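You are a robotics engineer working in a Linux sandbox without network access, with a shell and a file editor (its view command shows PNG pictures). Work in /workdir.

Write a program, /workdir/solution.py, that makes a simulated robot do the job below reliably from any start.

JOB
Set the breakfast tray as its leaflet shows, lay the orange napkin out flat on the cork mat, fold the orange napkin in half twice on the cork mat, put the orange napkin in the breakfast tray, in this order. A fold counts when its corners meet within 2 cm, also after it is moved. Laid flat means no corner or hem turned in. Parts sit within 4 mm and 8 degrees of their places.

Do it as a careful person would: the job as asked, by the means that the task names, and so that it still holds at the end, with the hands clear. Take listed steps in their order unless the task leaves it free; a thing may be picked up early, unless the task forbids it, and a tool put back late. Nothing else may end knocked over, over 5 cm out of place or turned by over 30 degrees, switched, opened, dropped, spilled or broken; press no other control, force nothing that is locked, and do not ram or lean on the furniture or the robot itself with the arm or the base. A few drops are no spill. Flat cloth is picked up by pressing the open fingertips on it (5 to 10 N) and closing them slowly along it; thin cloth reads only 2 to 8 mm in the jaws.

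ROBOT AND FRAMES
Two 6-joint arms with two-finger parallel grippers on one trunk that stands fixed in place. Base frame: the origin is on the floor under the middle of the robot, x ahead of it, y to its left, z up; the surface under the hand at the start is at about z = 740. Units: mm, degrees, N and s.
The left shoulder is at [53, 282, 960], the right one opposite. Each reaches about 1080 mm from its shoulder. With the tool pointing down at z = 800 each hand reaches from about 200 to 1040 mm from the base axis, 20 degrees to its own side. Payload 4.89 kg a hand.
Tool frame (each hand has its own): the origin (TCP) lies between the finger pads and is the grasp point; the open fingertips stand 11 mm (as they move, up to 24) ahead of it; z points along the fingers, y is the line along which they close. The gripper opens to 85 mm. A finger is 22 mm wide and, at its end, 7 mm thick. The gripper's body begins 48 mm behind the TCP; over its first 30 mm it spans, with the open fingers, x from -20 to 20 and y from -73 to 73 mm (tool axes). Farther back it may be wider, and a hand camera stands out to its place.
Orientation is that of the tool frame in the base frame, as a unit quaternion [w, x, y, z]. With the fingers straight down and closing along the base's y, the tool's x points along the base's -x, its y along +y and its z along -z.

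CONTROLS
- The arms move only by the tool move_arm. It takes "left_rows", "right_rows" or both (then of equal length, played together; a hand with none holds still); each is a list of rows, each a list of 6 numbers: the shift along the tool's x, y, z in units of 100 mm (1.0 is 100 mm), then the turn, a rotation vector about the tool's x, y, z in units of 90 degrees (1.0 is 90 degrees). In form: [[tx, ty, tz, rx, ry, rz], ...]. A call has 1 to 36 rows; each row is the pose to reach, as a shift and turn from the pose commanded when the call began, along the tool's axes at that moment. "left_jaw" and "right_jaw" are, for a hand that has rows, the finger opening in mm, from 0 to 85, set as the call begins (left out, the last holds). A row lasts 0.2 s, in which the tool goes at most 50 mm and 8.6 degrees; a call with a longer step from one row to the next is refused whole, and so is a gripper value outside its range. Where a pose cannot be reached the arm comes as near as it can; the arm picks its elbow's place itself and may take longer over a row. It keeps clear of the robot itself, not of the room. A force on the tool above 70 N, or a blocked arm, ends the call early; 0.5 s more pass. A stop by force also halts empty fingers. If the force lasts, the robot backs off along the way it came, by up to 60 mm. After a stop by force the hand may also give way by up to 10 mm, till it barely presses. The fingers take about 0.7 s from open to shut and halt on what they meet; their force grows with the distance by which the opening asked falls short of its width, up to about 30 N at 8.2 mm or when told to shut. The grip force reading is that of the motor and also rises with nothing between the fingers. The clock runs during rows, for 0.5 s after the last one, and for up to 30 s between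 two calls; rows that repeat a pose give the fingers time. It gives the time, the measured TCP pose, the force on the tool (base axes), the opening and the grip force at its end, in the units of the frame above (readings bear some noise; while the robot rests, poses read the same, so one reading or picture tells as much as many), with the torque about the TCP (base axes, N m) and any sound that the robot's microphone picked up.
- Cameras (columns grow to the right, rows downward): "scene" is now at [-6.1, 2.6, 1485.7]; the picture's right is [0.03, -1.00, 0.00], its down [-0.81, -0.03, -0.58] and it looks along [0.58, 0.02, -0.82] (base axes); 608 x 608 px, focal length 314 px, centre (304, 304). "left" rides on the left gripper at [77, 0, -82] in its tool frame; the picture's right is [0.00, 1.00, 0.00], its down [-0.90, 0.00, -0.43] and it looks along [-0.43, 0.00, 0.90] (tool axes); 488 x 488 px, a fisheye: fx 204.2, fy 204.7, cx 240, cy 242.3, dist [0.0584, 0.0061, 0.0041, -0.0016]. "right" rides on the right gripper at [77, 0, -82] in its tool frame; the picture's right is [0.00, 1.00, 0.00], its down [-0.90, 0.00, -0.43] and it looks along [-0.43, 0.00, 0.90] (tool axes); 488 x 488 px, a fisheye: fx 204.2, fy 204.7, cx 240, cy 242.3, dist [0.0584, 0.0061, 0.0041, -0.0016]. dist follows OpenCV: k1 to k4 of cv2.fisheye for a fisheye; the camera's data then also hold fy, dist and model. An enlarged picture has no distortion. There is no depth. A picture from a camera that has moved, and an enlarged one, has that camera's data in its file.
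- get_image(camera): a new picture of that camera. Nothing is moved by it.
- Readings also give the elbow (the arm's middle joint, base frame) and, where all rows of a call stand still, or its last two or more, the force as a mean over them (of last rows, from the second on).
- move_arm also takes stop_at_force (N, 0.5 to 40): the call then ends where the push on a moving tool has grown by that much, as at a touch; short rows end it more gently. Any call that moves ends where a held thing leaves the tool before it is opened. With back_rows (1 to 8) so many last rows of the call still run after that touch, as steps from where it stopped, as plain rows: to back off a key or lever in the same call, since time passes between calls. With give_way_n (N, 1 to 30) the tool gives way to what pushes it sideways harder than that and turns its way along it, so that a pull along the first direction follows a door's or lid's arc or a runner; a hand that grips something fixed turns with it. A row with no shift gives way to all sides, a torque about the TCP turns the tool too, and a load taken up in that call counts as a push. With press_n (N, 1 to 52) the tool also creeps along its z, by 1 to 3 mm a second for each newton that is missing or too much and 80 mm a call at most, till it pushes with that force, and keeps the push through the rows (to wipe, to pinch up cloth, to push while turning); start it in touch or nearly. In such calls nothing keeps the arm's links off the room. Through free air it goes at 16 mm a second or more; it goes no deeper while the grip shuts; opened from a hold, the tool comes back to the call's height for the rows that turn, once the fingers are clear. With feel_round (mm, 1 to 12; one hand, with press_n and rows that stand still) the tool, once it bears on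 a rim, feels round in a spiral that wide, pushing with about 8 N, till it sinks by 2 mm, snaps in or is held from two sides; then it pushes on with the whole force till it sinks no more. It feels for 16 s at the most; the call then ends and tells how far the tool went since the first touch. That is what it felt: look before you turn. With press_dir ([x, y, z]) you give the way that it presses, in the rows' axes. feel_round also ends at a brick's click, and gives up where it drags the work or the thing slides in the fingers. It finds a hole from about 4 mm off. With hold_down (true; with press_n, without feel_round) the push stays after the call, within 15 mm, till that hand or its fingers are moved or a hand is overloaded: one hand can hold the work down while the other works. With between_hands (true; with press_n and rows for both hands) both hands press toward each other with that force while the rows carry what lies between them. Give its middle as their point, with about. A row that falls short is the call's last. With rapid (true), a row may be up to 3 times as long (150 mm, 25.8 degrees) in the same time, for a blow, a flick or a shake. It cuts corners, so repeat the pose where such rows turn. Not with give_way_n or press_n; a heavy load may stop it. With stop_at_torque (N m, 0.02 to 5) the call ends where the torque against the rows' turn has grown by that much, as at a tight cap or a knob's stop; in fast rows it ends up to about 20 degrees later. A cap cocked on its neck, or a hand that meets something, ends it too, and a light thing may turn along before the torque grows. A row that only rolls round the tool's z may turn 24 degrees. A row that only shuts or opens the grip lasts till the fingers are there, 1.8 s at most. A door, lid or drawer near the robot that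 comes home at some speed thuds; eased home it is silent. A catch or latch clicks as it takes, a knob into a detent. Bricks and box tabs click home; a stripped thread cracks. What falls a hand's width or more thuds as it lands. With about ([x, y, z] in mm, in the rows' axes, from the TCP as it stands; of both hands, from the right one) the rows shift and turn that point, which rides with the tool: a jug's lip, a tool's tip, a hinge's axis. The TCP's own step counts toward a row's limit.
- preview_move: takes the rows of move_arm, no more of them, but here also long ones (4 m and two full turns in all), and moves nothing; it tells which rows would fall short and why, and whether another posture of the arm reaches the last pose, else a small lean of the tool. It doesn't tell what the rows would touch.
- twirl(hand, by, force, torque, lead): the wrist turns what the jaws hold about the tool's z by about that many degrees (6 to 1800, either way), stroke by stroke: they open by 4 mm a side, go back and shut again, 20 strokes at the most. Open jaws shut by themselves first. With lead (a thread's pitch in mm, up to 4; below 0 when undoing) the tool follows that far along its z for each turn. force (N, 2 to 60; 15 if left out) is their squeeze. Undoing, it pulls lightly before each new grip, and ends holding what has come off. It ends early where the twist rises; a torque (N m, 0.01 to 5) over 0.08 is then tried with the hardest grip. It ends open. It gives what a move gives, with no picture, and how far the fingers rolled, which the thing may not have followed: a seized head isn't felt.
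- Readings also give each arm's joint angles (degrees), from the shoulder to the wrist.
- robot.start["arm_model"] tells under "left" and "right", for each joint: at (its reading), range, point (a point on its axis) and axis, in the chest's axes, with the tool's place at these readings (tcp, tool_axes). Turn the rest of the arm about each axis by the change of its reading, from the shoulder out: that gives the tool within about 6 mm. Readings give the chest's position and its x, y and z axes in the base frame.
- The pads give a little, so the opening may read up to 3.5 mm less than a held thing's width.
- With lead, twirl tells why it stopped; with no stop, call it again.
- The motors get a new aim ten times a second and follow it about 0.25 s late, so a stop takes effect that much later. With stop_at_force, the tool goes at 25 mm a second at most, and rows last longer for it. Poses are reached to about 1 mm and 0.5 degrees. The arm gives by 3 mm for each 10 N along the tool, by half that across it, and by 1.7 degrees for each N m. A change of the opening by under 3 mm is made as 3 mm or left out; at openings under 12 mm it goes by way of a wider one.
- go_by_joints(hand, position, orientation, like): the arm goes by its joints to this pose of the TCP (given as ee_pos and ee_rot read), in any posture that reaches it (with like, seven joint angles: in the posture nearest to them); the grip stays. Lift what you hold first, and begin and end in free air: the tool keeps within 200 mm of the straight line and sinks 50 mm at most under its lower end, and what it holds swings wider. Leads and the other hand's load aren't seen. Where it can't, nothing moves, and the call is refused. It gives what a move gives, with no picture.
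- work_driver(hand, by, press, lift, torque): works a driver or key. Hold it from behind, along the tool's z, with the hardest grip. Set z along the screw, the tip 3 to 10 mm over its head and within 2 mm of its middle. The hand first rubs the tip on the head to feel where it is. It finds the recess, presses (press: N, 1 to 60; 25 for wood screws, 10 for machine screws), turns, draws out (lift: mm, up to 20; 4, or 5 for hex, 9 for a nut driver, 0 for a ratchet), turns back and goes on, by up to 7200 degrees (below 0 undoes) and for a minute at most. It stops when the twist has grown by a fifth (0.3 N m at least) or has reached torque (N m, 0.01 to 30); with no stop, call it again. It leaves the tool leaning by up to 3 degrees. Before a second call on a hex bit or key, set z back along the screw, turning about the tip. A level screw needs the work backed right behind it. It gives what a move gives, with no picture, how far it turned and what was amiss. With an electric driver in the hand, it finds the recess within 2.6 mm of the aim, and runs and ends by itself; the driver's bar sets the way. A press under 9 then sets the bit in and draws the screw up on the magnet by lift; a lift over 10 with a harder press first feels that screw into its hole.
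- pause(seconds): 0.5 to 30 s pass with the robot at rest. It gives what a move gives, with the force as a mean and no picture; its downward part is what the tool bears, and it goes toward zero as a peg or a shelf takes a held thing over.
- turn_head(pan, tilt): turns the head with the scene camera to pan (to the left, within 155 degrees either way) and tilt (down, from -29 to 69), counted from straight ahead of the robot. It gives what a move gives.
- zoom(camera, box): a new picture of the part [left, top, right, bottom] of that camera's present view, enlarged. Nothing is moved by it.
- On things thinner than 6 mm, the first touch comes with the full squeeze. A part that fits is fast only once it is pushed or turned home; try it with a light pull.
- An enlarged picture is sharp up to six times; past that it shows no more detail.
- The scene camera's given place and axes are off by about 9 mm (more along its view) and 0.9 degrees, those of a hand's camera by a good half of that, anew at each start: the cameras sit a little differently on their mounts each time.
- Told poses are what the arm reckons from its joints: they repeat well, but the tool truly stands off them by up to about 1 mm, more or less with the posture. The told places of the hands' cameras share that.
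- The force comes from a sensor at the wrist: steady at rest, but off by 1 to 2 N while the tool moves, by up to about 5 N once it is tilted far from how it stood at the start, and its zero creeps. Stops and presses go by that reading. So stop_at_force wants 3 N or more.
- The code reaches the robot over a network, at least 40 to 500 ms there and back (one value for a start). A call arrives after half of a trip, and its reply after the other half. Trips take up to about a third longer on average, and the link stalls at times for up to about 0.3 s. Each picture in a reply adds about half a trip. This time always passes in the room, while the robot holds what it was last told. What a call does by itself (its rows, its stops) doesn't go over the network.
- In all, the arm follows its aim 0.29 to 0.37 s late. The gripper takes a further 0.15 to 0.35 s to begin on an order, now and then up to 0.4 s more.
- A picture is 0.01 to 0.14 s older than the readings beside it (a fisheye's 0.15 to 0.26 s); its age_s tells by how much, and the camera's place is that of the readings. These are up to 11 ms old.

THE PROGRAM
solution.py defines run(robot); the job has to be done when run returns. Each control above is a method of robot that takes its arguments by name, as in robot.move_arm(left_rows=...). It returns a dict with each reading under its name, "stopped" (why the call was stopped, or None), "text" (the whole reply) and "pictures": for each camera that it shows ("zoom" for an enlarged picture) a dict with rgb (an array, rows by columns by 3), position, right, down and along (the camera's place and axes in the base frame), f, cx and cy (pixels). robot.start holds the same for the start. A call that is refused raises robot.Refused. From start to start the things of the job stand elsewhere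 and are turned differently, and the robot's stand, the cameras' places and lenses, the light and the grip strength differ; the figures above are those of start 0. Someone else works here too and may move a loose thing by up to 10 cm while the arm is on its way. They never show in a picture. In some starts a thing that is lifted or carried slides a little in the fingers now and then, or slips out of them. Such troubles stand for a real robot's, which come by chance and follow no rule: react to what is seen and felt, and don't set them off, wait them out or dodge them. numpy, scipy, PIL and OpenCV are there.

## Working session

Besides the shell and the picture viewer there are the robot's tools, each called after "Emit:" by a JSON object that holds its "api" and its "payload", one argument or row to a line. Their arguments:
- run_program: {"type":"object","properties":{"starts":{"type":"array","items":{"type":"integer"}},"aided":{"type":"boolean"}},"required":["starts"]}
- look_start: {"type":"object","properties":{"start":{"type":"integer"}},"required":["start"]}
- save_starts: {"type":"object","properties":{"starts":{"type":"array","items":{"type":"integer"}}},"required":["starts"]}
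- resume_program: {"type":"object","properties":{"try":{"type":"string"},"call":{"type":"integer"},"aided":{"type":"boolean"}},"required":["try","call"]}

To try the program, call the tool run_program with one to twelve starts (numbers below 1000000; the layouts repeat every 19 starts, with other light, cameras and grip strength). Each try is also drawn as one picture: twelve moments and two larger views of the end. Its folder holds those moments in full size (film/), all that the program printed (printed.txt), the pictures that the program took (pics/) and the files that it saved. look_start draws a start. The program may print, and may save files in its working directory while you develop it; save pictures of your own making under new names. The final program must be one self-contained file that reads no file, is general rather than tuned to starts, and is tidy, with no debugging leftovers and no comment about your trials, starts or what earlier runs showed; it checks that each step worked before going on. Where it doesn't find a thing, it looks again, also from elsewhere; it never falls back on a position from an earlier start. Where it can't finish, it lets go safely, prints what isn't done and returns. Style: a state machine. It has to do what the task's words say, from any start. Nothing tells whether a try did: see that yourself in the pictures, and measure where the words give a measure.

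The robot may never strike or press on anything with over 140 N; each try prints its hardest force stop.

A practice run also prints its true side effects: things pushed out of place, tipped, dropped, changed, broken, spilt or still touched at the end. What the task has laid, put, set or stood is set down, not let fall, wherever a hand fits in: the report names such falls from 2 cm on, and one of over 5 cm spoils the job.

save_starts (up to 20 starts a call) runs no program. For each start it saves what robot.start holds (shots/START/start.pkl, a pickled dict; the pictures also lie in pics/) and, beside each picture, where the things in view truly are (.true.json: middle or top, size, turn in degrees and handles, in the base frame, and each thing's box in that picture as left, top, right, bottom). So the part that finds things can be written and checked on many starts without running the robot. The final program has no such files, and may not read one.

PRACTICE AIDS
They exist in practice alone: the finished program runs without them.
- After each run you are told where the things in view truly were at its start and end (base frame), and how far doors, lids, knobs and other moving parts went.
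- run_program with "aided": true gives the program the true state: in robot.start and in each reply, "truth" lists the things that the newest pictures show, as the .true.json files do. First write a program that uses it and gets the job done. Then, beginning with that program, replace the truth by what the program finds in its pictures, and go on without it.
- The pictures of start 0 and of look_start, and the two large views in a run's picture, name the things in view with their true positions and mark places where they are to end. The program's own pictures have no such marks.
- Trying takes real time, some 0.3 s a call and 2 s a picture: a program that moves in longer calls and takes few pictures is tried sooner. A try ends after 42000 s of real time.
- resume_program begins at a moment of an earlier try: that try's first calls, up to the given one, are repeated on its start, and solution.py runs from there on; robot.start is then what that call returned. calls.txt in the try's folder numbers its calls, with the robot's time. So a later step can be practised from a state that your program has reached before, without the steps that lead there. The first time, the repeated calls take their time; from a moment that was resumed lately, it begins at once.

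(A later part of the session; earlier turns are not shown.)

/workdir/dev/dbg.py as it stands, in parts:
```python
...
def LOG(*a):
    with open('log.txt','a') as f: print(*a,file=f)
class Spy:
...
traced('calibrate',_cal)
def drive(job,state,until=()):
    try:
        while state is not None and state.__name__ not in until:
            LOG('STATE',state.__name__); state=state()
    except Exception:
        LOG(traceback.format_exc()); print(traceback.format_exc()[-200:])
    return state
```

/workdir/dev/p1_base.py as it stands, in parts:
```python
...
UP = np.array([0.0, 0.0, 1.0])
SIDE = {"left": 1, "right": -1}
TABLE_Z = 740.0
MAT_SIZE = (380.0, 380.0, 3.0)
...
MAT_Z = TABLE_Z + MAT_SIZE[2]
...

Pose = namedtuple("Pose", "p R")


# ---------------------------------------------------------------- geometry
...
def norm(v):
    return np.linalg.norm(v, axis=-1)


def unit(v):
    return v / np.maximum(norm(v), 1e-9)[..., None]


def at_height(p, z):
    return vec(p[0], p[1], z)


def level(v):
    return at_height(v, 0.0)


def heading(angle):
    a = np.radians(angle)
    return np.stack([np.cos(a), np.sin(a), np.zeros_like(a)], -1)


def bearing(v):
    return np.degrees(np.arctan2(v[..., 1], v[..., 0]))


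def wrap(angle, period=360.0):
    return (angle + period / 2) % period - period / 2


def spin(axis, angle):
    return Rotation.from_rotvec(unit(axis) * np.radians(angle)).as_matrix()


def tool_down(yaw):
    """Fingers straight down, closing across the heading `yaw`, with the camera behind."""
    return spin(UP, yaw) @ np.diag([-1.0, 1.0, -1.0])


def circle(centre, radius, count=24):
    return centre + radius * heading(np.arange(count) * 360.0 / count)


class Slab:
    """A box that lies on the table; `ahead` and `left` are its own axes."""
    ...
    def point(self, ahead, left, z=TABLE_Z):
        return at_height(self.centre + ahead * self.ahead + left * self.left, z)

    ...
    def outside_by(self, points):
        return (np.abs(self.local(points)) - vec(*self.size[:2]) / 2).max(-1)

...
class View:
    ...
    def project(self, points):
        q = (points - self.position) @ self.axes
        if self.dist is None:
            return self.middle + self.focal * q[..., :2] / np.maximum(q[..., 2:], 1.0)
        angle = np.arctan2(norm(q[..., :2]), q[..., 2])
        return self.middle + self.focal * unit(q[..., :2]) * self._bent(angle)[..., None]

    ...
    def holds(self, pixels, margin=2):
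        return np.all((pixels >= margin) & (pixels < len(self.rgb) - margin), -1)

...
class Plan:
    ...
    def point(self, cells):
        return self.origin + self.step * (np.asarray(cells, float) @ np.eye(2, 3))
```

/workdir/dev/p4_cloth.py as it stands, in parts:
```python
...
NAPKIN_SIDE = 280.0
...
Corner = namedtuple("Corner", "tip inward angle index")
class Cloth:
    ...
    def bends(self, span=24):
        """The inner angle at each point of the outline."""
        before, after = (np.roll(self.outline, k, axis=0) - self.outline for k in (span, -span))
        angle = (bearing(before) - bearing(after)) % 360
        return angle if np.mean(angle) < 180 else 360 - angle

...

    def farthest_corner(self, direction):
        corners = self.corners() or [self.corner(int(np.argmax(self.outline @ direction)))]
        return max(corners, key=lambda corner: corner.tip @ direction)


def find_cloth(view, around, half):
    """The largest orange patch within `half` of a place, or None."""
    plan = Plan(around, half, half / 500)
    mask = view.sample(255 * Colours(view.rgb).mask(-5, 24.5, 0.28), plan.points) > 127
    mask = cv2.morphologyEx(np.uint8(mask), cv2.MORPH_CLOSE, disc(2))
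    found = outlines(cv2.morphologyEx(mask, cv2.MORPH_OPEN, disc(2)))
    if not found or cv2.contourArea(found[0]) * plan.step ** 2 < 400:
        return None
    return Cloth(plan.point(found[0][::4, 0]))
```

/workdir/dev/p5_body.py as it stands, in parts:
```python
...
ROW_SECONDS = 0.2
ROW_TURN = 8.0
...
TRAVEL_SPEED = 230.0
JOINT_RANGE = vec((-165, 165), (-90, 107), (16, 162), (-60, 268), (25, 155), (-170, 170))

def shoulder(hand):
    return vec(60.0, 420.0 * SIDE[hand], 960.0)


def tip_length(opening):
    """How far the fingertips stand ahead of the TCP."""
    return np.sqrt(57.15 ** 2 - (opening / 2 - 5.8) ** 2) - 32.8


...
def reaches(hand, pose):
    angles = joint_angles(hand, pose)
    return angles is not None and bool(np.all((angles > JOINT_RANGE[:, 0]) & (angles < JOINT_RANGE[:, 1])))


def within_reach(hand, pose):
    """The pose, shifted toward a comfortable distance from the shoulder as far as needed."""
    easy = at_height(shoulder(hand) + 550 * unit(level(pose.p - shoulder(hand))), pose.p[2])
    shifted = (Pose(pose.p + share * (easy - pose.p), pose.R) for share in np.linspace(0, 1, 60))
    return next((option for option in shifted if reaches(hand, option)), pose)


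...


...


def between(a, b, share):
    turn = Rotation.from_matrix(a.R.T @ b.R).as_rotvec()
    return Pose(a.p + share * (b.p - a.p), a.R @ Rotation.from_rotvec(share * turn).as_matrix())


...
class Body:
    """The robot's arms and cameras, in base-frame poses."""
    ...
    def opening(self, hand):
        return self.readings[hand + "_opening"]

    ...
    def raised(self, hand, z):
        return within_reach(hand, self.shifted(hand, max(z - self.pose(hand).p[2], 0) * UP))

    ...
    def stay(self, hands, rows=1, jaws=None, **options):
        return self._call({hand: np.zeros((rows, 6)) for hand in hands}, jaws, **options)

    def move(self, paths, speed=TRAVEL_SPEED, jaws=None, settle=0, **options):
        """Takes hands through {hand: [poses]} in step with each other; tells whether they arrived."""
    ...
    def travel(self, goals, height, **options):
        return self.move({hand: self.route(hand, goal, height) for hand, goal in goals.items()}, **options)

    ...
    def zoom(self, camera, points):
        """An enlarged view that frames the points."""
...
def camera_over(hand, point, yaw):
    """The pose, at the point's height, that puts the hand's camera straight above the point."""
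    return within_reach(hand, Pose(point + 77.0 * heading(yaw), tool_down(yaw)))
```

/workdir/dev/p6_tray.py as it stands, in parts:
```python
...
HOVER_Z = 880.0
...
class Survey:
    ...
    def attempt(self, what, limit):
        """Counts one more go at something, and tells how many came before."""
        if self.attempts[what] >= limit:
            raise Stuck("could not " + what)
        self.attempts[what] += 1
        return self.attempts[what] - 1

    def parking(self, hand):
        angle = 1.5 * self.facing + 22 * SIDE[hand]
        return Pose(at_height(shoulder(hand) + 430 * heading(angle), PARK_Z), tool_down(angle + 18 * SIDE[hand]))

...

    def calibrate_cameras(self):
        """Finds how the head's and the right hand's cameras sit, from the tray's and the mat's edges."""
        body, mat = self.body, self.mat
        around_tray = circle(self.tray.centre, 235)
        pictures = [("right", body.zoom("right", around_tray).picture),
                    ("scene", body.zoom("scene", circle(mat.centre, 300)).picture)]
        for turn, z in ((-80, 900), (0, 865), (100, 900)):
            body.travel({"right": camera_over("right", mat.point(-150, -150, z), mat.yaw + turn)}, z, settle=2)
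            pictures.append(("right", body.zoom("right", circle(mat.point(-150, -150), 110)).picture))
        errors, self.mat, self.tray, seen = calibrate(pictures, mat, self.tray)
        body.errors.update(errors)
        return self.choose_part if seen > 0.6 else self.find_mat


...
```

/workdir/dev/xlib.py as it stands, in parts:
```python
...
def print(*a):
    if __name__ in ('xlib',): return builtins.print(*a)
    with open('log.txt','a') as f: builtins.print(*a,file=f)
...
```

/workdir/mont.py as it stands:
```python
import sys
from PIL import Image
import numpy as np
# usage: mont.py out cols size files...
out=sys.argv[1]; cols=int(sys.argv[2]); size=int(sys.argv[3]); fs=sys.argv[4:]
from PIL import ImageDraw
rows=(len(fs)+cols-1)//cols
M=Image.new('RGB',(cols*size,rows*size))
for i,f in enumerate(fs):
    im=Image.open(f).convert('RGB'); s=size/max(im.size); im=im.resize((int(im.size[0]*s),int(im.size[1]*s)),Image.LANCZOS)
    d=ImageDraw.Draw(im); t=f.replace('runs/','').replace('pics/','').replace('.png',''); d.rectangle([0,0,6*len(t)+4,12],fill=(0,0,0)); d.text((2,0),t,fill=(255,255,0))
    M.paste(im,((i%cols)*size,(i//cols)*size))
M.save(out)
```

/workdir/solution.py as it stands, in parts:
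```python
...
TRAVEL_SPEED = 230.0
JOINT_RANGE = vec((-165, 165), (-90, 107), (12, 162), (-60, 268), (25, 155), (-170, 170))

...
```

View /workdir/pics/m.png

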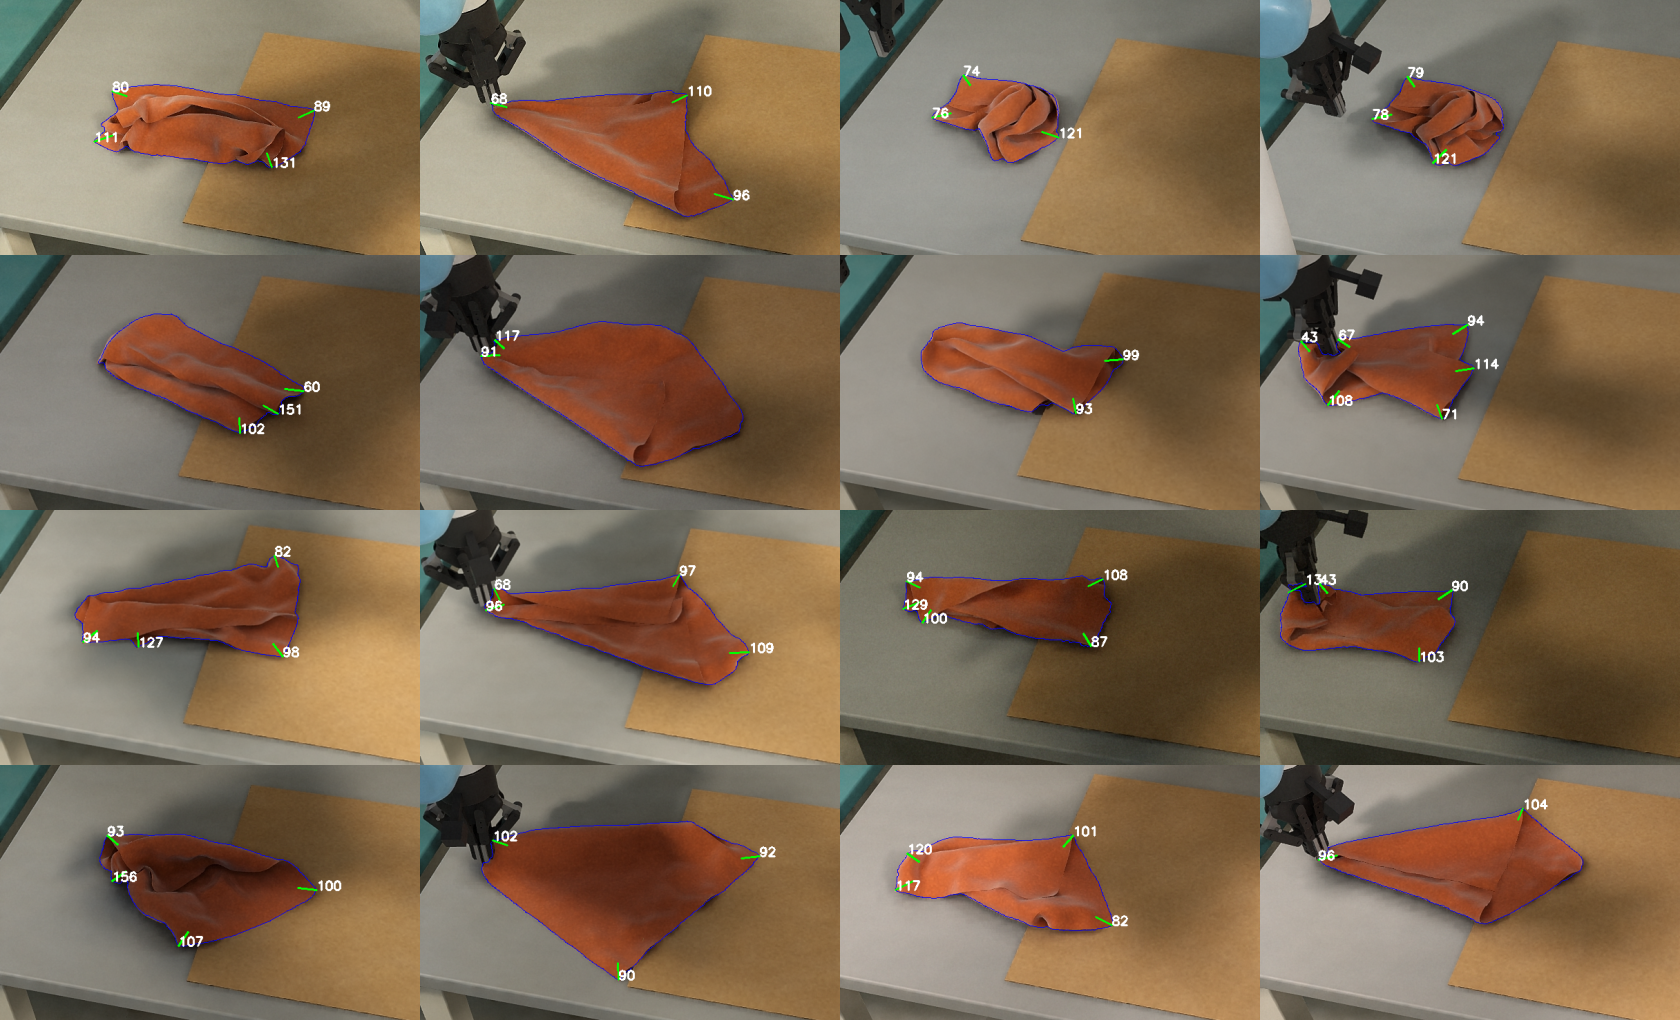

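```bash
cd /workdir; python3 - <<'E'
s=open('dev/p4_cloth.py').read()
a=s.index("    def farthest_corner"); b=s.index("def find_cloth")
s=s[:a]+'''    def farthest_corner(self, direction):
        """The corner that stands out most that way; sharp ones count as farther."""
        return self.corner(int(np.argmax(self.outline @ direction - 0.4 * np.maximum(self.bends(), 95))))

    def same_corner(self, corner):
        """This outline's match for a corner, or a point of an edge, seen in another picture."""
        offsets = self.outline - corner.tip
        out = -offsets @ heading(corner.inward) - 0.4 * np.abs(offsets @ heading(corner.inward + 90))
        near = norm(offsets) < 25
        return self.corner(int(np.argmax(np.where(near, out, -np.inf)))) if near.any() else None

    def box_corners(self):
        """The four outermost corners of a four-sided cloth, anticlockwise."""
        yaw = cv2.minAreaRect(np.float32(self.outline[:, :2]))[2]
        return [self.corner(int(np.argmax(self.outline @ heading(yaw + turn)))) for turn in (45, 135, 225, 315)]

    def hems(self):
        """The pairs of square corners that one whole side of the napkin joins."""
        square = [corner for corner in self.corners() if 62 < corner.angle < 118]
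        return [(a, b) for a, b in zip(square, square[1:] + square[:1])
                if 0.9 < (b.index - a.index) % len(self.outline) / NAPKIN_SIDE < 1.15
                and norm(b.tip - a.tip) > 0.85 * NAPKIN_SIDE]

    def straight_run(self, corner, way):
        """How far the outline runs on from a corner before it turns again."""
        ahead = np.roll(self.bends(), -corner.index)[way * np.arange(45, 130)]
        return 45 + int(np.argmin(ahead)) if ahead.min() < 150 else 130


'''+s[b:]
open('dev/p4_cloth.py','w').write(s)

s=open('dev/p5_body.py').read()
s=s.replace('''def between(a, b, share):''','''def strain(hand, tip):
    """How far a place for the fingertips lies outside the hand's easy reach."""
    arm = tip + 250 * UP - shoulder(hand)
    return max(0.0, norm(arm) - 860, 340 - norm(level(arm)))


def leaning(hand, hold, opening=0.0, level_tips=False):
    """The most upright pose that brings the fingertips to `hold`."""
    outward = bearing(hold.tip - shoulder(hand))
    if level_tips:
        outward += wrap(hold.yaw - outward, 180.0)
    turns = (spin(heading(outward - 90), lean) @ tool_down(hold.yaw) for lean in sorted(range(-20, 76, 2), key=abs))
    poses = [Pose(hold.tip - tip_length(opening) * R[:, 2], R) for R in turns]
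    return next((pose for pose in poses if reaches(hand, pose)), None) or within_reach(hand, poses[30])


def between(a, b, share):''').replace("(12, 162)","(16, 162)")
open('dev/p5_body.py','w').write(s)

s=open('dev/p1_base.py').read()
s=s.replace('''Pose = namedtuple("Pose", "p R")
''','''Pose = namedtuple("Pose", "p R")
Hold = namedtuple("Hold", "tip yaw")
''')
open('dev/p1_base.py','w').write(s)

s=open('dev/p6_tray.py').read()
a=s.index("    def calibrate_cameras"); b=s.index("        errors, self.mat")
s=s[:a]+'''    def calibrate_cameras(self):
        """Finds how the cameras sit on their mounts, from the tray's and the mat's edges."""
        body, mat = self.body, self.mat
        pictures = [("right", body.zoom("right", circle(self.tray.centre, 235)).picture),
                    ("scene", body.zoom("scene", circle(mat.centre, 300)).picture)]
        for turn, z in ((-75, 910), (0, 870), (85, 910)):
            spots = {hand: mat.point(-160, 160 * side) for hand, side in SIDE.items()}
            body.travel({hand: camera_over(hand, at_height(spots[hand], z), mat.yaw + turn) for hand in SIDE},
                        z, jaws=85, settle=2)
            pictures += [(hand, body.zoom(hand, circle(spots[hand], 110)).picture) for hand in SIDE]
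'''+s[b:]
open('dev/p6_tray.py','w').write(s)
E
cat > dev/p7_napkin.py <<'E'

PINCH_OPENING = 36.0
PINCH_DEPTH = 10.0
PINCH_FORCE = 7.0
PINCHED_LENGTH = 24.0
LAY_Z = MAT_Z + 7.0


def turned_to(yaw, closing):
    """The hand's heading nearest to `yaw` at which its fingers close along the bearing `closing`."""
    return yaw + wrap(closing - 90.0 - yaw, 180.0)


class ClothHandling(TraySetting):
    """The moves by which the hands watch, pinch, carry and lay the napkin."""

    def __init__(self, body):
        super().__init__(body)
        self.holds = {}

    def effort(self, tips):
        """How awkward it is to have the fingertips at {hand: place}."""
        cost = sum(strain(hand, tip) ** 2 / 50 + 0.01 * norm(tip - shoulder(hand)) for hand, tip in tips.items())
        if len(tips) == 2:
            outward = bearing(sum(unit(tip - shoulder(hand)) for hand, tip in tips.items()))
            cost += max(0.0, abs(wrap(bearing(tips["left"] - tips["right"]) - outward - 90)) - 30) ** 2 / 10
        return cost

    def share_out(self, items, place=lambda item: item):
        """Gives one or two items to the hands that reach their places best."""
        options = [dict(zip(hands, items)) for hands in itertools.permutations(SIDE, len(items))]
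        return min(options, key=lambda option: self.effort({hand: place(option[hand]) for hand in option}))

    def best_hand(self, place):
        return min((hand for hand in SIDE if hand not in self.holds), key=lambda hand: self.effort({hand: place}))

    def approach(self, goals, jaws):
        """Brings hands to their goals, once an idle hand is out of their way."""
        idle = {hand: self.parking(hand) for hand in SIDE if hand not in goals and hand not in self.holds}
        self.body.travel({**idle, **goals}, HOVER_Z, jaws=jaws, settle=2)

    def watch(self, around, half):
        """The napkin as a free hand sees it from above, or None."""
        hand = self.best_hand(around)
        yaw = bearing(around - shoulder(hand))
        self.approach({hand: camera_over(hand, at_height(around, TABLE_Z + 1.2 * half), yaw)}, 85)
        return find_cloth(self.body.zoom(hand, circle(around, half)), around, 1.3 * half)

    def surface(self, point):
        return at_height(point, MAT_Z if self.mat.outside_by(point) < 0 else TABLE_Z)

    def pinch(self, corners, depth=PINCH_DEPTH, opening=PINCH_OPENING, look=True):
        """Pinches the cloth at {hand: corner}; tells whether every hand has got it."""
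        body = self.body

        def hold(hand):
            corner = corners[hand]
            easy = bearing(corner.tip - shoulder(hand)) - 5 * SIDE[hand]
            return Hold(self.surface(corner.tip + depth * heading(corner.inward)), turned_to(easy, corner.inward))

        def pose(hand, height):
            down = leaning(hand, hold(hand), opening, level_tips=True)
            return within_reach(hand, Pose(down.p + height * UP, down.R))

        self.approach({hand: pose(hand, 110) for hand in corners}, opening)
        if look:
            views = {hand: find_cloth(body.zoom(hand, circle(corner.tip, 65)), corner.tip, 90)
                     for hand, corner in corners.items()}
            corners = {hand: cloth and cloth.same_corner(corners[hand]) for hand, cloth in views.items()}
            if not all(corners.values()):
                return False
        body.move({hand: [pose(hand, 5 + 11 * abs(pose(hand, 0).R[2, 0]))] for hand in corners}, speed=150)
        body.stay(corners, 3, press_n=PINCH_FORCE)
        body.stay(corners, 5, jaws=0, press_n=PINCH_FORCE)
        self.holds.update({hand: hold(hand) for hand in corners})
        return self.gripping()

    def gripping(self):
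        return all(self.body.opening(hand) > 0.4 for hand in self.holds)

    def carry(self, stages, speed=200.0):
        """Takes the holding hands through [{hand: hold}]; tells whether they still have the cloth."""
        paths = {hand: [] for hand in self.holds}
        for stage in stages:
            count = 1 + int(max(max(norm(stage[hand].tip - hold.tip) / (speed * ROW_SECONDS),
                                    abs(stage[hand].yaw - hold.yaw) / ROW_TURN) for hand, hold in self.holds.items()))
            for hand, (tip, yaw) in self.holds.items():
                steps = zip(np.linspace(tip, stage[hand].tip, count + 1), np.linspace(yaw, stage[hand].yaw, count + 1))
                paths[hand] += [leaning(hand, Hold(*step)) for step in steps][1:]
            self.holds = dict(stage)
        return self.body.move(paths, speed=245) and self.gripping()

    def release(self, hands=SIDE):
        """Opens the hands where they are, and lifts them off the cloth."""
        hands = [hand for hand in hands if self.holds.pop(hand, None)]
        if hands:
            self.body.stay(hands, jaws=PINCH_OPENING)
            self.body.move({hand: [self.body.raised(hand, HOVER_Z - 30)] for hand in hands}, speed=120)

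    def lifted(self, height):
        return {hand: Hold(at_height(hold.tip, MAT_Z + height), hold.yaw) for hand, hold in self.holds.items()}

    def abreast(self, middle, way, width):
        """The places of the holding hands on either side of `middle`, across the bearing `way`."""
        if len(self.holds) == 1:
            return dict.fromkeys(self.holds, middle)
        return self.share_out([middle + side * width / 2 * heading(way + 90.0) for side in (-1, 1)])

    def plan_lay(self, width, length, next_hands):
        """Where to leave the cloth's tail on the mat for one of `next_hands`, and which way to draw it."""
        def cost(option):
            tail, way = option
            ends = self.abreast(tail + length * heading(way), way, width)
            local = self.mat.local(np.array(list(ends.values())))
            if np.any(local < (-185, -180)) or np.any(local > (250, 380)):
                return np.inf
            starts = {hand: tip + (length + 30) * (UP - heading(way)) for hand, tip in ends.items()}
            return (self.effort(ends) + self.effort(starts) / 2 + 0.05 * norm(tail - self.mat.centre)
                    + 4 * min(self.effort({hand: tail}) for hand in next_hands))

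        spots = itertools.product(range(-120, 121, 40), repeat=2)
        return min(((self.mat.point(*spot, MAT_Z), self.mat.yaw + turn)
                    for spot in spots for turn in range(0, 360, 15)), key=cost)

    def lay(self, tail, way, width, length, by_corners=False, drag=30.0):
        """Lets the held cloth hang free, then draws it along `way` while lowering it."""
        ends = self.abreast(tail + length * heading(way), way, width)
        if len(ends) == 1:
            hanging = {hand: turned_to(bearing(tip - shoulder(hand)), way) for hand, tip in ends.items()}
        else:
            turn = wrap(bearing(ends["left"] - ends["right"]) - bearing(self.holds["left"].tip - self.holds["right"].tip))
            hanging = {hand: hold.yaw + turn for hand, hold in self.holds.items()}
        lying = hanging
        if by_corners:
            middle = tail + length / 2 * heading(way)
            hanging = {hand: turned_to(yaw, way) for hand, yaw in hanging.items()}
            lying = {hand: turned_to(yaw, bearing(middle - ends[hand])) for hand, yaw in hanging.items()}

        def stage(back, height, yaws):
            return {hand: Hold(tip - back * heading(way) + height * UP, yaws[hand]) for hand, tip in ends.items()}

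        top = stage(length + drag, length + 25, hanging)
        return self.carry([self.lifted(0.4 * length), top, top, top, stage(drag, 25, lying), stage(0, 7, lying)])


class NapkinServing(ClothHandling):
    """States that spread the napkin, fold it and put it in the tray."""

    def __init__(self, body):
        super().__init__(body)
        self.cloth = self.tail = self.way = None

    def inspect_napkin(self):
        self.attempt("lay the napkin out flat", 16)
        self.release()
        around = self.cloth.centre if self.cloth else self.mat.point(0, 260, MAT_Z)
        self.cloth = cloth = self.watch(around, 250)
        if cloth is None or norm(cloth.centre - around) > 90:
            return self.inspect_napkin
        if len(cloth.hems()) == 4 and cloth.area > 0.93 * NAPKIN_SIDE ** 2 and self.mat.outside_by(cloth.outline).max() < 0:
            return self.fold_once
        if cloth.hems() and cloth.area > 0.6 * NAPKIN_SIDE ** 2:
            return self.take_hem
        return self.take_heap

    def take_heap(self):
        middle = Corner(self.cloth.centre, self.mat.yaw + 90, 180, 0)
        hand = self.best_hand(middle.tip)
        return self.draw_out if self.pinch({hand: middle}, 0, 45, look=False) else self.inspect_napkin

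    def draw_out(self):
        """Hangs the napkin from one hand and lays it out long; a corner ends up as its tail."""
        length = 1.41 * NAPKIN_SIDE - PINCHED_LENGTH
        tail, way = self.plan_lay(0, length - 60, [hand for hand in SIDE if hand not in self.holds])
        if not self.lay(tail - 60 * heading(way), way, 0, length, drag=15):
            return self.inspect_napkin
        self.cloth = self.watch(tail, 190)
        if self.cloth is None:
            return self.inspect_napkin
        self.tail = self.cloth.farthest_corner(-heading(way))
        (hold,) = self.holds.values()
        return self.take_edge if norm(self.tail.tip - hold.tip) > length - 35 else self.take_tail

    def take_tail(self):
        self.release()
        return self.draw_out if self.pinch({self.best_hand(self.tail.tip): self.tail}) else self.inspect_napkin

    def take_edge(self):
        """With a corner held, hangs the napkin askew from a far edge, so that the next corner trails."""
        cloth, hand = self.cloth, self.best_hand(self.tail.tip)
        runs = {way: cloth.straight_run(self.tail, way) for way in (-1, 1)}
        way = max(runs, key=runs.get)
        if not self.pinch({hand: cloth.corner(self.tail.index + way * max(runs[way] - 30, 65) - (way > 0) * len(cloth.outline))}):
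            return self.inspect_napkin
        width = norm(level(self.holds["left"].tip - self.holds["right"].tip)) - 20
        tail, way = self.plan_lay(width, 0.83 * NAPKIN_SIDE, [hand])
        if not self.lay(tail, way, width, 0.83 * NAPKIN_SIDE):
            return self.inspect_napkin
        self.release([hand])
        self.cloth = self.watch(tail, 170)
        if self.cloth is None or not self.pinch({hand: self.cloth.farthest_corner(-heading(way))}):
            return self.inspect_napkin
        return self.spread

    def take_hem(self):
        options = [self.share_out(hem, lambda corner: corner.tip) for hem in self.cloth.hems()]
        corners = min(options, key=lambda option: self.effort({hand: option[hand].tip for hand in option}))
        return self.spread if self.pinch(corners) else self.inspect_napkin

    def spread(self):
        """Lays the napkin square on the mat by the two corners that the hands hold."""
        inset = PINCHED_LENGTH / 1.41
        width, length = NAPKIN_SIDE - 2 * inset, NAPKIN_SIDE - inset
        middle = self.mat.point(-20, 0, MAT_Z)

        def cost(way):
            ends = self.abreast(middle + (length - NAPKIN_SIDE / 2) * heading(way), way, width)
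            return self.effort(ends) + self.effort({hand: tip + (length + 30) * (UP - heading(way)) for hand, tip in ends.items()}) / 2

        way = min(self.mat.yaw + np.arange(0, 360, 90), key=cost)
        self.lay(middle - NAPKIN_SIDE / 2 * heading(way), way, width, length, by_corners=True, drag=50)
        self.cloth.centre = middle
        return self.inspect_napkin

    def fold_once(self):
        return None

E
python3 - <<'E'
s=open('/workdir/dev/dbg.py').read()
s+='''
NPIC=[0]; STATE=['']
_fc=find_cloth
def find_cloth(view,around,half):
    cl=_fc(view,around,half); im=view.rgb.copy(); NPIC[0]+=1
    if cl:
        for c in cl.corners():
            a,b=np.int32(view.project(np.array([c.tip,c.tip-12*heading(c.inward)])))
            cv2.line(im,a,b,(0,255,0),2); cv2.putText(im,'%d'%c.angle,b,0,.6,(255,255,255),2)
        LOG('    -> cloth',NPIC[0],'area %.3f'%(cl.area/NAPKIN_SIDE**2),[(np.round(c.tip[:2]).tolist(),int(c.angle)) for c in cl.corners()] if half>100 else '')
    cv2.putText(im,STATE[0],(5,480),0,.8,(255,255,0),2)
    cv2.imwrite('c%02d%s.jpg'%(NPIC[0],'w' if half>100 else 'h'),im[...,::-1]); return cl
'''
s=s.replace("LOG('STATE',state.__name__);","LOG('STATE',state.__name__); STATE[0]=state.__name__;")
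s=s.replace("while state is not None and state.__name__ not in until:","while state is not None and state.__name__ not in until and job.body.robot.t<limit:").replace("until=()):","until=(),limit=1e9):")
open('/workdir/dev/dbg.py','w').write(s)
E
cat > dev/e6.py <<'E'
def run(robot):
    spy=Spy(robot); job=NapkinServing(Body(spy)); job.waiting=[]; drive(job,job.find_mat,limit=170)
E
./mk p1_base.py p2_see.py p3_parts.py p4_cloth.py p5_body.py p6_tray.py p7_napkin.py dbg.py e6.py
cat > dev/t8.py <<'E'
exec(open('/workdir/dev/tl.py').read())
class B: readings={'head pan, tilt':[0,0]}
for m in ((463,125,0),(613,-25,0),(713,125,0),(813,175,0),(663,-486,-45)):
    j=NapkinServing(B); j.mat=Slab(MAT_SIZE,*m); print(m)
    for hs,w,l,n in ((['left'],0,310,['right']),(['right'],0,310,['left']),(SIDE,310,232,['left']),(SIDE,310,232,['right'])):
        j.holds=dict.fromkeys(hs); t0=time.time(); tail,way=j.plan_lay(w,l,n); ends=j.abreast(tail+l*heading(way),way,w)
        lean=lambda h,t:(lambda p:(int(np.degrees(np.arccos(-p.R[2,2]))),int(norm(p.p+24*p.R[:,2]-t))))(leaning(h,Hold(t,m[2])))
        L=l+(60 if w==0 else 0)
        print('  ',list(hs),n,j.mat.local(tail),way-m[2],{h:(j.mat.local(t).round().tolist(),lean(h,t),lean(h,t+(L+25)*(UP-heading(way)))) for h,t in ends.items()},lean(n[0],tail),round(time.time()-t0,2))
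E
python3 dev/t8.py
```

```text
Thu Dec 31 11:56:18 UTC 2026
(463, 125, 0)
   ['left'] ['right'] [0. 0.] 90 {'left': ([0.0, 310.0], (0, 0), (0, 0))} (0, 0) 0.1
   ['right'] ['left'] [-80. 120.] 255 {'right': ([-160.0, -179.0], (0, 0), (8, 0))} (0, 0) 0.09
   ['left', 'right'] ['left'] [-40.  -0.] 0 {'right': ([192.0, -155.0], (0, 0), (0, 0)), 'left': ([192.0, 155.0], (0, 0), (0, 0))} (0, 0) 0.36
   ['left', 'right'] ['right'] [-80. -80.] 15 {'right': ([184.0, -170.0], (0, 0), (0, 0)), 'left': ([104.0, 130.0], (0, 0), (0, 0))} (0, 0) 0.36
(613, -25, 0)
   ['left'] ['right'] [0. 0.] 120 {'left': ([-155.0, 268.0], (0, 0), (1, 0))} (0, 0) 0.09
   ['right'] ['left'] [-80. 120.] 255 {'right': ([-160.0, -179.0], (0, 0), (0, 0))} (0, 0) 0.09
   ['left', 'right'] ['left'] [-120.   80.] 345 {'right': ([64.0, -130.0], (0, 0), (0, 0)), 'left': ([144.0, 170.0], (0, 0), (0, 0))} (0, 0) 0.35
   ['left', 'right'] ['right'] [-120.  -40.] 15 {'right': ([144.0, -130.0], (0, 0), (0, 0)), 'left': ([64.0, 170.0], (0, 0), (0, 0))} (0, 0) 0.35
(713, 125, 0)
   ['left'] ['right'] [0. 0.] 120 {'left': ([-155.0, 268.0], (0, 0), (0, 0))} (0, 0) 0.09
   ['right'] ['left'] [-120.   40.] 315 {'right': ([99.0, -179.0], (0, 0), (3, 0))} (0, 0) 0.09
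   ['left', 'right'] ['left'] [-120.   40.] 345 {'right': ([64.0, -170.0], (0, 0), (0, 0)), 'left': ([144.0, 130.0], (0, 0), (0, 0))} (0, 0) 0.36
   ['left', 'right'] ['right'] [-120.   -0.] 0 {'right': ([112.0, -155.0], (0, 0), (0, 0)), 'left': ([112.0, 155.0], (0, 0), (0, 0))} (0, 0) 0.35
(813, 175, 0)
   ['left'] ['right'] [-80. -80.] 105 {'left': ([-160.0, 219.0], (0, 0), (3, 0))} (0, 0) 0.09
   ['right'] ['left'] [  40. -120.] 135 {'right': ([-179.0, 99.0], (0, 0), (29, 0))} (0, 0) 0.09
   ['left', 'right'] ['left'] [-120.   40.] 345 {'right': ([64.0, -170.0], (1, 0), (0, 0)), 'left': ([144.0, 130.0], (0, 0), (0, 0))} (0, 0) 0.36
   ['left', 'right'] ['right'] [-120.   40.] 345 {'right': ([64.0, -170.0], (1, 0), (0, 0)), 'left': ([144.0, 130.0], (0, 0), (0, 0))} (0, 0) 0.36
(663, -486, -45)
   ['left'] ['right'] [-120.   40.] 90 {'left': ([-120.0, 350.0], (9, 0), (36, 0))} (0, 0) 0.1
   ['right'] ['left'] [-120.  120.] 285 {'right': ([-40.0, -179.0], (0, 0), (0, 0))} (8, 0) 0.09
   ['left', 'right'] ['left'] [-120.   80.] 60 {'right': ([130.0, 203.0], (0, 0), (0, 0)), 'left': ([-138.0, 358.0], (6, 0), (0, 0))} (9, 0) 0.35
   ['left', 'right'] ['right'] [-120.   -0.] 60 {'right': ([130.0, 123.0], (0, 0), (0, 0)), 'left': ([-138.0, 278.0], (3, 0), (0, 0))} (0, 0) 0.35
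```

```bash
cd /workdir; sed -i 's/local > (250, 380)/local > (150, 380)/' dev/p7_napkin.py; ./mk p1_base.py p2_see.py p3_parts.py p4_cloth.py p5_body.py p6_tray.py p7_napkin.py dbg.py e6.py
```

```text
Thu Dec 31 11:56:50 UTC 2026
```

Emit:
{"api": "run_program", "payload": {
  "starts": [0,1,2,5,10,11,14,17],
  "aided": true
}}

```text
start 0: the program ran to its end; ended at 174 s after 75 calls; force stops 0; side effects: none; picture: runs/008_start0/film.png
truly, at the start (base frame, mm): egg cup middle [620.0, -327.0, 763.0], turned -99.0 degrees; boiled egg middle [646.0, -480.0, 767.0], turned 27.0 degrees; salt pot middle [620.0, -168.0, 768.0], turned 9.0 degrees; pepper pot middle [616.0, -104.0, 768.0], turned 99.0 degrees; little jam jar middle [578.0, -243.0, 762.0], turned 9.0 degrees; orange napkin middle [728.0, 420.0, 760.0], its own corners [[690.0, 433.0, 743.0], [741.0, 335.0, 743.0], [768.0, 535.0, 752.0], [696.0, 510.0, 740.0]], 22% lying open; cork mat top [763.0, 125.0, 743.0], turned -90.0 degrees; breakfast tray top [788.0, -220.0, 746.0], turned -90.0 degrees; egg ring middle [606.0, -402.0, 746.0], turned -90.0 degrees; breakfast tray middle [788.0, -260.0, 752.0], turned -90.0 degrees
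truly, at the end (base frame, mm): egg cup middle [620.0, -327.0, 763.0], turned -99.0 degrees; boiled egg middle [646.0, -480.0, 767.0], turned 27.0 degrees; salt pot middle [620.0, -168.0, 768.0], turned 9.0 degrees; pepper pot middle [616.0, -104.0, 768.0], turned 99.0 degrees; little jam jar middle [578.0, -243.0, 762.0], turned 9.0 degrees; orange napkin middle [785.0, 98.0, 747.0], its own corners [[638.0, 206.0, 744.0], [910.0, 251.0, 749.0], [800.0, 28.0, 744.0], [673.0, -54.0, 753.0]], 82% lying open; cork mat top [763.0, 125.0, 743.0], turned -90.0 degrees; breakfast tray top [788.0, -220.0, 746.0], turned -90.0 degrees; breakfast tray leaflet middle [1066.0, -170.0, 873.0], turned -90.0 degrees; egg ring middle [606.0, -402.0, 746.0], turned -90.0 degrees

start 1: the program ran to its end; ended at 174 s after 62 calls; force stops 0; side effects: bt napkin is still touched; picture: runs/008_start1/film.png
truly, at the start (base frame, mm): egg cup middle [499.0, -271.0, 763.0], turned -81.0 degrees; boiled egg middle [517.0, -383.0, 771.0], turned -94.0 degrees; salt pot middle [513.0, -181.0, 768.0], turned -163.0 degrees; pepper pot middle [530.0, -61.0, 768.0], turned -5.0 degrees; little jam jar middle [514.0, -457.0, 762.0], turned 66.0 degrees; orange napkin middle [657.0, 454.0, 758.0], its own corners [[615.0, 467.0, 745.0], [640.0, 379.0, 741.0], [657.0, 536.0, 756.0], [644.0, 545.0, 741.0]], 20% lying open; cork mat top [663.0, 175.0, 743.0], turned -90.0 degrees; breakfast tray top [688.0, -170.0, 746.0], turned -90.0 degrees; breakfast tray middle [688.0, -210.0, 752.0], turned -90.0 degrees; breakfast tray leaflet middle [981.0, -174.0, 873.0], turned -92.0 degrees; egg ring middle [517.0, -383.0, 746.0], turned -94.0 degrees
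truly, at the end (base frame, mm): egg cup middle [499.0, -271.0, 763.0], turned -81.0 degrees; boiled egg middle [517.0, -383.0, 771.0], turned -94.0 degrees; salt pot middle [513.0, -181.0, 768.0], turned -163.0 degrees; pepper pot middle [530.0, -61.0, 768.0], turned -5.0 degrees; little jam jar middle [514.0, -457.0, 762.0], turned 66.0 degrees; orange napkin middle [587.0, 285.0, 755.0], its own corners [[720.0, 332.0, 747.0], [636.0, 124.0, 750.0], [542.0, 250.0, 745.0], [511.0, 446.0, 748.0]], 50% lying open; cork mat top [663.0, 175.0, 743.0], turned -90.0 degrees; breakfast tray top [688.0, -170.0, 746.0], turned -90.0 degrees

start 2: the program ran to its end; ended at 174 s after 67 calls; force stops 0; side effects: bt napkin is still touched; picture: runs/008_start2/film.png
truly, at the start (base frame, mm): egg cup middle [447.0, -326.0, 763.0], turned 118.0 degrees; boiled egg middle [447.0, -642.0, 767.0], turned 97.0 degrees; salt pot middle [469.0, -488.0, 768.0], turned 155.0 degrees; pepper pot middle [407.0, -242.0, 768.0], turned 135.0 degrees; little jam jar middle [456.0, -409.0, 762.0], turned 104.0 degrees; orange napkin middle [592.0, 258.0, 761.0], its own corners [[566.0, 282.0, 741.0], [604.0, 178.0, 743.0], [542.0, 284.0, 741.0], [581.0, 364.0, 741.0]], 19% lying open; cork mat top [613.0, -25.0, 743.0], turned -90.0 degrees; breakfast tray top [638.0, -370.0, 746.0], turned -90.0 degrees; egg ring middle [456.0, -552.0, 746.0], turned -90.0 degrees; breakfast tray middle [638.0, -410.0, 752.0], turned -90.0 degrees
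truly, at the end (base frame, mm): egg cup middle [447.0, -326.0, 763.0], turned 118.0 degrees; boiled egg middle [447.0, -642.0, 767.0], turned 97.0 degrees; salt pot middle [469.0, -488.0, 768.0], turned 155.0 degrees; pepper pot middle [407.0, -242.0, 768.0], turned 135.0 degrees; little jam jar middle [456.0, -409.0, 762.0], turned 104.0 degrees; orange napkin middle [485.0, 169.0, 753.0], its own corners [[538.0, 253.0, 752.0], [475.0, 263.0, 750.0], [607.0, 109.0, 744.0], [504.0, 4.0, 753.0]], 36% lying open; cork mat top [613.0, -25.0, 743.0], turned -90.0 degrees; breakfast tray middle [638.0, -410.0, 752.0], turned -90.0 degrees

start 5: the program ran to its end; ended at 171 s after 72 calls; force stops 0; side effects: bt napkin is still touched; picture: runs/008_start5/film.png
truly, at the start (base frame, mm): egg cup middle [664.0, -596.0, 763.0], turned -92.0 degrees; boiled egg middle [548.0, -504.0, 771.0], turned -95.0 degrees; salt pot middle [573.0, -223.0, 768.0], turned 11.0 degrees; pepper pot middle [561.0, -445.0, 768.0], turned 94.0 degrees; little jam jar middle [560.0, -346.0, 762.0], turned -82.0 degrees; orange napkin middle [692.0, 333.0, 762.0], its own corners [[673.0, 370.0, 742.0], [653.0, 260.0, 742.0], [642.0, 349.0, 786.0], [725.0, 424.0, 741.0]], 18% lying open; cork mat top [713.0, 25.0, 743.0], turned -90.0 degrees; breakfast tray top [738.0, -320.0, 746.0], turned -90.0 degrees; egg ring middle [548.0, -504.0, 746.0], turned -95.0 degrees; breakfast tray middle [738.0, -360.0, 752.0], turned -90.0 degrees
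truly, at the end (base frame, mm): salt pot middle [573.0, -223.0, 768.0], turned 11.0 degrees; little jam jar middle [560.0, -346.0, 762.0], turned -82.0 degrees; orange napkin middle [722.0, 7.0, 746.0], its own corners [[568.0, 94.0, 744.0], [821.0, 159.0, 770.0], [772.0, -91.0, 743.0], [625.0, -163.0, 744.0]], 80% lying open; cork mat top [713.0, 25.0, 743.0], turned -90.0 degrees

start 10: the program ran to its end; ended at 178 s after 76 calls; force stops 0; side effects: bt napkin is still touched; picture: runs/008_start10/film.png
truly, at the start (base frame, mm): egg cup middle [304.0, -320.0, 763.0], turned -86.0 degrees; boiled egg middle [357.0, -513.0, 767.0], turned -100.0 degrees; salt pot middle [276.0, -90.0, 768.0], turned -67.0 degrees; pepper pot middle [273.0, -212.0, 768.0], turned 132.0 degrees; little jam jar middle [332.0, -235.0, 762.0], turned -95.0 degrees; orange napkin middle [419.0, 458.0, 762.0], its own corners [[398.0, 476.0, 741.0], [432.0, 374.0, 743.0], [368.0, 499.0, 754.0], [419.0, 560.0, 741.0]], 17% lying open; cork mat top [463.0, 125.0, 743.0], turned -90.0 degrees; breakfast tray top [488.0, -220.0, 746.0], turned -90.0 degrees; breakfast tray middle [488.0, -260.0, 752.0], turned -90.0 degrees; breakfast tray leaflet middle [796.0, -89.0, 873.0], turned -82.0 degrees; egg ring middle [306.0, -402.0, 746.0], turned -90.0 degrees
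truly, at the end (base frame, mm): egg cup middle [304.0, -320.0, 763.0], turned -86.0 degrees; salt pot middle [276.0, -90.0, 768.0], turned -67.0 degrees; pepper pot middle [273.0, -212.0, 768.0], turned 132.0 degrees; little jam jar middle [332.0, -235.0, 762.0], turned -95.0 degrees; orange napkin middle [465.0, 253.0, 749.0], its own corners [[438.0, 93.0, 766.0], [465.0, 176.0, 768.0], [451.0, 436.0, 761.0], [485.0, 267.0, 744.0]], 43% lying open; cork mat top [463.0, 125.0, 743.0], turned -90.0 degrees; breakfast tray top [488.0, -220.0, 746.0], turned -90.0 degrees; breakfast tray leaflet middle [796.0, -89.0, 873.0], turned -82.0 degrees

start 11: the program ran to its end; ended at 172 s after 66 calls; force stops 0; side effects: none; picture: runs/008_start11/film.png
truly, at the start (base frame, mm): egg cup middle [749.0, -420.0, 763.0], turned -77.0 degrees; boiled egg middle [675.0, -278.0, 767.0], turned -47.0 degrees; salt pot middle [633.0, -57.0, 768.0], turned -101.0 degrees; pepper pot middle [627.0, -119.0, 768.0], turned -100.0 degrees; little jam jar middle [645.0, -186.0, 762.0], turned -13.0 degrees; orange napkin middle [843.0, 474.0, 759.0], its own corners [[812.0, 479.0, 743.0], [851.0, 384.0, 742.0], [792.0, 528.0, 764.0], [805.0, 546.0, 741.0]], 20% lying open; cork mat top [813.0, 175.0, 743.0], turned -90.0 degrees; breakfast tray top [838.0, -170.0, 746.0], turned -90.0 degrees; egg ring middle [656.0, -352.0, 746.0], turned -90.0 degrees; breakfast tray middle [838.0, -210.0, 752.0], turned -90.0 degrees
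truly, at the end (base frame, mm): egg cup middle [749.0, -420.0, 763.0], turned -77.0 degrees; boiled egg middle [675.0, -278.0, 767.0], turned -47.0 degrees; salt pot middle [633.0, -57.0, 768.0], turned -101.0 degrees; pepper pot middle [627.0, -119.0, 768.0], turned -100.0 degrees; little jam jar middle [645.0, -186.0, 762.0], turned -13.0 degrees; orange napkin middle [792.0, 177.0, 748.0], its own corners [[729.0, 318.0, 744.0], [921.0, 296.0, 759.0], [918.0, 38.0, 744.0], [640.0, 62.0, 751.0]], 78% lying open; cork mat top [813.0, 175.0, 743.0], turned -90.0 degrees; breakfast tray top [838.0, -170.0, 746.0], turned -90.0 degrees; egg ring middle [656.0, -352.0, 746.0], turned -90.0 degrees

start 14: the program ran to its end; ended at 178 s after 80 calls; force stops 0; side effects: bt napkin is still touched; picture: runs/008_start14/film.png
truly, at the start (base frame, mm): egg cup middle [248.0, -669.0, 763.0], turned -108.0 degrees; boiled egg middle [295.0, -572.0, 767.0], turned 139.0 degrees; salt pot middle [380.0, -494.0, 768.0], turned -135.0 degrees; pepper pot middle [352.0, -542.0, 768.0], turned -121.0 degrees; little jam jar middle [320.0, -634.0, 762.0], turned -144.0 degrees; orange napkin middle [854.0, -250.0, 763.0], its own corners [[865.0, -211.0, 741.0], [785.0, -297.0, 743.0], [850.0, -216.0, 767.0], [958.0, -195.0, 741.0]], 20% lying open; cork mat top [663.0, -486.0, 743.0], turned -135.0 degrees; breakfast tray top [437.0, -748.0, 746.0], turned -135.0 degrees; egg ring middle [180.0, -748.0, 746.0], turned -135.0 degrees; breakfast tray middle [409.0, -776.0, 752.0], turned -135.0 degrees; lemon square middle [18.0, -1167.0, 762.0], turned -137.0 degrees; brownie middle [-52.0, -1096.0, 762.0], turned -132.0 degrees; breakfast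 tray leaflet middle [596.0, -1009.0, 873.0], turned -132.0 degrees
truly, at the end (base frame, mm): egg cup middle [248.0, -669.0, 763.0], turned -108.0 degrees; boiled egg middle [295.0, -572.0, 767.0], turned 139.0 degrees; salt pot middle [380.0, -494.0, 768.0], turned -135.0 degrees; pepper pot middle [352.0, -542.0, 768.0], turned -121.0 degrees; little jam jar middle [320.0, -634.0, 762.0], turned -144.0 degrees; orange napkin middle [602.0, -535.0, 752.0], its own corners [[570.0, -428.0, 759.0], [527.0, -503.0, 753.0], [590.0, -501.0, 744.0], [688.0, -482.0, 747.0]], 33% lying open; cork mat top [663.0, -486.0, 743.0], turned -135.0 degrees; breakfast tray middle [409.0, -776.0, 752.0], turned -135.0 degrees

start 17: the program ran to its end; ended at 175 s after 76 calls; force stops 0; side effects: bt napkin is still touched; picture: runs/008_start17/film.png
truly, at the start (base frame, mm): egg cup middle [545.0, -356.0, 763.0], turned -94.0 degrees; boiled egg middle [584.0, -555.0, 767.0], turned 112.0 degrees; salt pot middle [558.0, -161.0, 768.0], turned 160.0 degrees; pepper pot middle [528.0, -221.0, 768.0], turned -87.0 degrees; little jam jar middle [541.0, -290.0, 762.0], turned -92.0 degrees; orange napkin middle [702.0, 375.0, 759.0], its own corners [[662.0, 389.0, 741.0], [683.0, 289.0, 742.0], [725.0, 470.0, 754.0], [678.0, 458.0, 741.0]], 22% lying open; cork mat top [713.0, 75.0, 743.0], turned -90.0 degrees; breakfast tray top [738.0, -270.0, 746.0], turned -90.0 degrees; egg ring middle [556.0, -452.0, 746.0], turned -90.0 degrees; breakfast tray middle [738.0, -310.0, 752.0], turned -90.0 degrees
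truly, at the end (base frame, mm): egg cup middle [545.0, -356.0, 763.0], turned -94.0 degrees; salt pot middle [558.0, -161.0, 768.0], turned 160.0 degrees; pepper pot middle [528.0, -221.0, 768.0], turned -87.0 degrees; little jam jar middle [541.0, -290.0, 762.0], turned -92.0 degrees; orange napkin middle [719.0, 63.0, 747.0], its own corners [[567.0, 128.0, 745.0], [791.0, 237.0, 749.0], [715.0, -28.0, 752.0], [701.0, -89.0, 753.0]], 67% lying open; cork mat top [713.0, 75.0, 743.0], turned -90.0 degrees; breakfast tray top [738.0, -270.0, 746.0], turned -90.0 degrees; breakfast tray middle [738.0, -310.0, 752.0], turned -90.0 degrees; breakfast tray leaflet middle [1051.0, -318.0, 873.0], turned -91.0 degrees
```

```bash
cd /workdir; cat > sm.py <<'E'
import sys,glob,re
# compact story of each try: states, pinch readings, openness
for d in sorted(glob.glob('runs/%s_*'%sys.argv[1]),key=lambda d:int(re.findall(r'start(\d+)',d)[0])):
    o=[]; op=''; last=''
    for l in open(d+'/log.txt'):
        if l.startswith('STATE'): o.append((op and '(%s)'%op)+' '+l.split()[1]); op=''
        elif 'jaw=0.0' in l: o.append('['+','.join(re.findall(r' o([\d.]+)',l))+']')
        elif l.startswith('     nap'): op=l.split()[-2]
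        elif 'TEXT' in l and ('left the' in l or 'reach' in l or 'short' in l or 'stopped' in l.lower()): o.append('!'+('L' if 'left the' in l else 'R' if 'reach' in l else 'S'))
        elif 'Error' in l or 'Stuck' in l: o.append(l.strip()[:80])
        if l.startswith('  ['): last=l.split(']')[0]
    print(d[5:],last,''.join(o).replace('inspect_napkin','INS').replace('take_','').replace('draw_out','draw'))
E
python3 sm.py 008; grep -h TEXT runs/008*/log.txt | sed 's/[0-9.-]\+/N/g' | sort | uniq -c | sort -rn | head
```

```text
008_start0   [75 173.1s r875  find_mat(0.22) find_tray calibrate_cameras choose_part INS heap[6.3](0.23) draw(0.28) tail[2.1](0.31) draw(0.45) edge[2.1]!R[0.0](0.81) INS(0.82) hem[0.0,2.1](0.84) INS(0.84) hem[1.7,0.0](0.83) INS
008_start1   [62 172.7s r885  find_mat(0.2) find_tray calibrate_cameras choose_part INS heap[3.9](0.19) draw(0.28) tail[1.6](0.28) draw(0.5) edge[0.0](0.5) INS(0.51) heap[3.2](0.46) draw(0.26) tail[1.6](0.28) draw
008_start2   [67 173.4s r853  find_mat(0.19) find_tray calibrate_cameras choose_part INS heap[4.9](0.19) draw(0.24) tail[1.9](0.27) draw(0.53) tail[1.9](0.54) draw(0.47) tail!R[2.4](0.5) draw!R(0.13) INS(0.21) INS heap[11.1](0.2) draw
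008_start5   [72 171.2s r749  find_mat(0.18) find_tray calibrate_cameras choose_part INS heap[7.2](0.18) draw(0.23) tail[1.6](0.27) draw(0.66) edge[0.0](0.69) INS(0.7) hem[1.6,1.6](0.71) spread(0.77) INS(0.79) hem[0.0,1.6](0.8) INS(0.79) hem[1.6,0.0]
008_start10   [76 177.5s r904  find_mat(0.17) find_tray calibrate_cameras choose_part INS INS heap[7.3](0.17) draw(0.23) tail[2.1](0.26) draw(0.46) tail[2.1](0.47) draw(0.4) tail[0.0](0.41) INS(0.41) heap[2.3](0.37) draw(0.28) tail[1.6](0.28) draw
008_start11   [66 170.9s r851  find_mat(0.2) find_tray calibrate_cameras choose_part INS heap[6.1](0.15) draw(0.23) tail[2.0](0.27) draw(0.45) edge[1.7][1.7](0.48) spread(0.74) INS(0.78) hem[0.0,1.4](0.78) INS
008_start14   [80 177.9s r941  find_mat(0.2) find_tray calibrate_cameras choose_part INS heap[3.6](0.19) draw(0.2) tail[1.6](0.23) draw(0.33) edge[1.6][1.6](0.56) spread(0.53) INS(0.56) hem[2.0,0.0](0.59) INS(0.6) heap[2.0](0.57) draw(0.32) tail[1.6]
008_start17   [76 174.5s r740  find_mat(0.22) find_tray calibrate_cameras choose_part INS heap[3.6](0.22) draw(0.3) tail[1.6](0.31) draw(0.65) edge[0.8](0.65) INS(0.65) INS hem[2.3,2.0](0.66) spread(0.68) INS(0.68) hem[0.0,1.6](0.68) INS(0.68) hem[1.2,2.0]
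      2      TEXT right hand out of reach, approached as far as the arm can: row N (row N: the arm would meet the other arm; short by N mm and N degrees)
      1      TEXT the left wrist leant on something, up to N N
      1      TEXT left hand out of reach, approached as far as the arm can: row N (row N: the arm would meet the other arm; short by N mm and N degrees)
```

```bash
cd /workdir; python3 mont.py pics/m.png 7 260 runs/008_start{0,11,5,17}/c*w.jpg; python3 mont.py pics/m2.png 7 260 runs/008_start{0,11,5}/c*h.jpg
```

```text
(no output)
```

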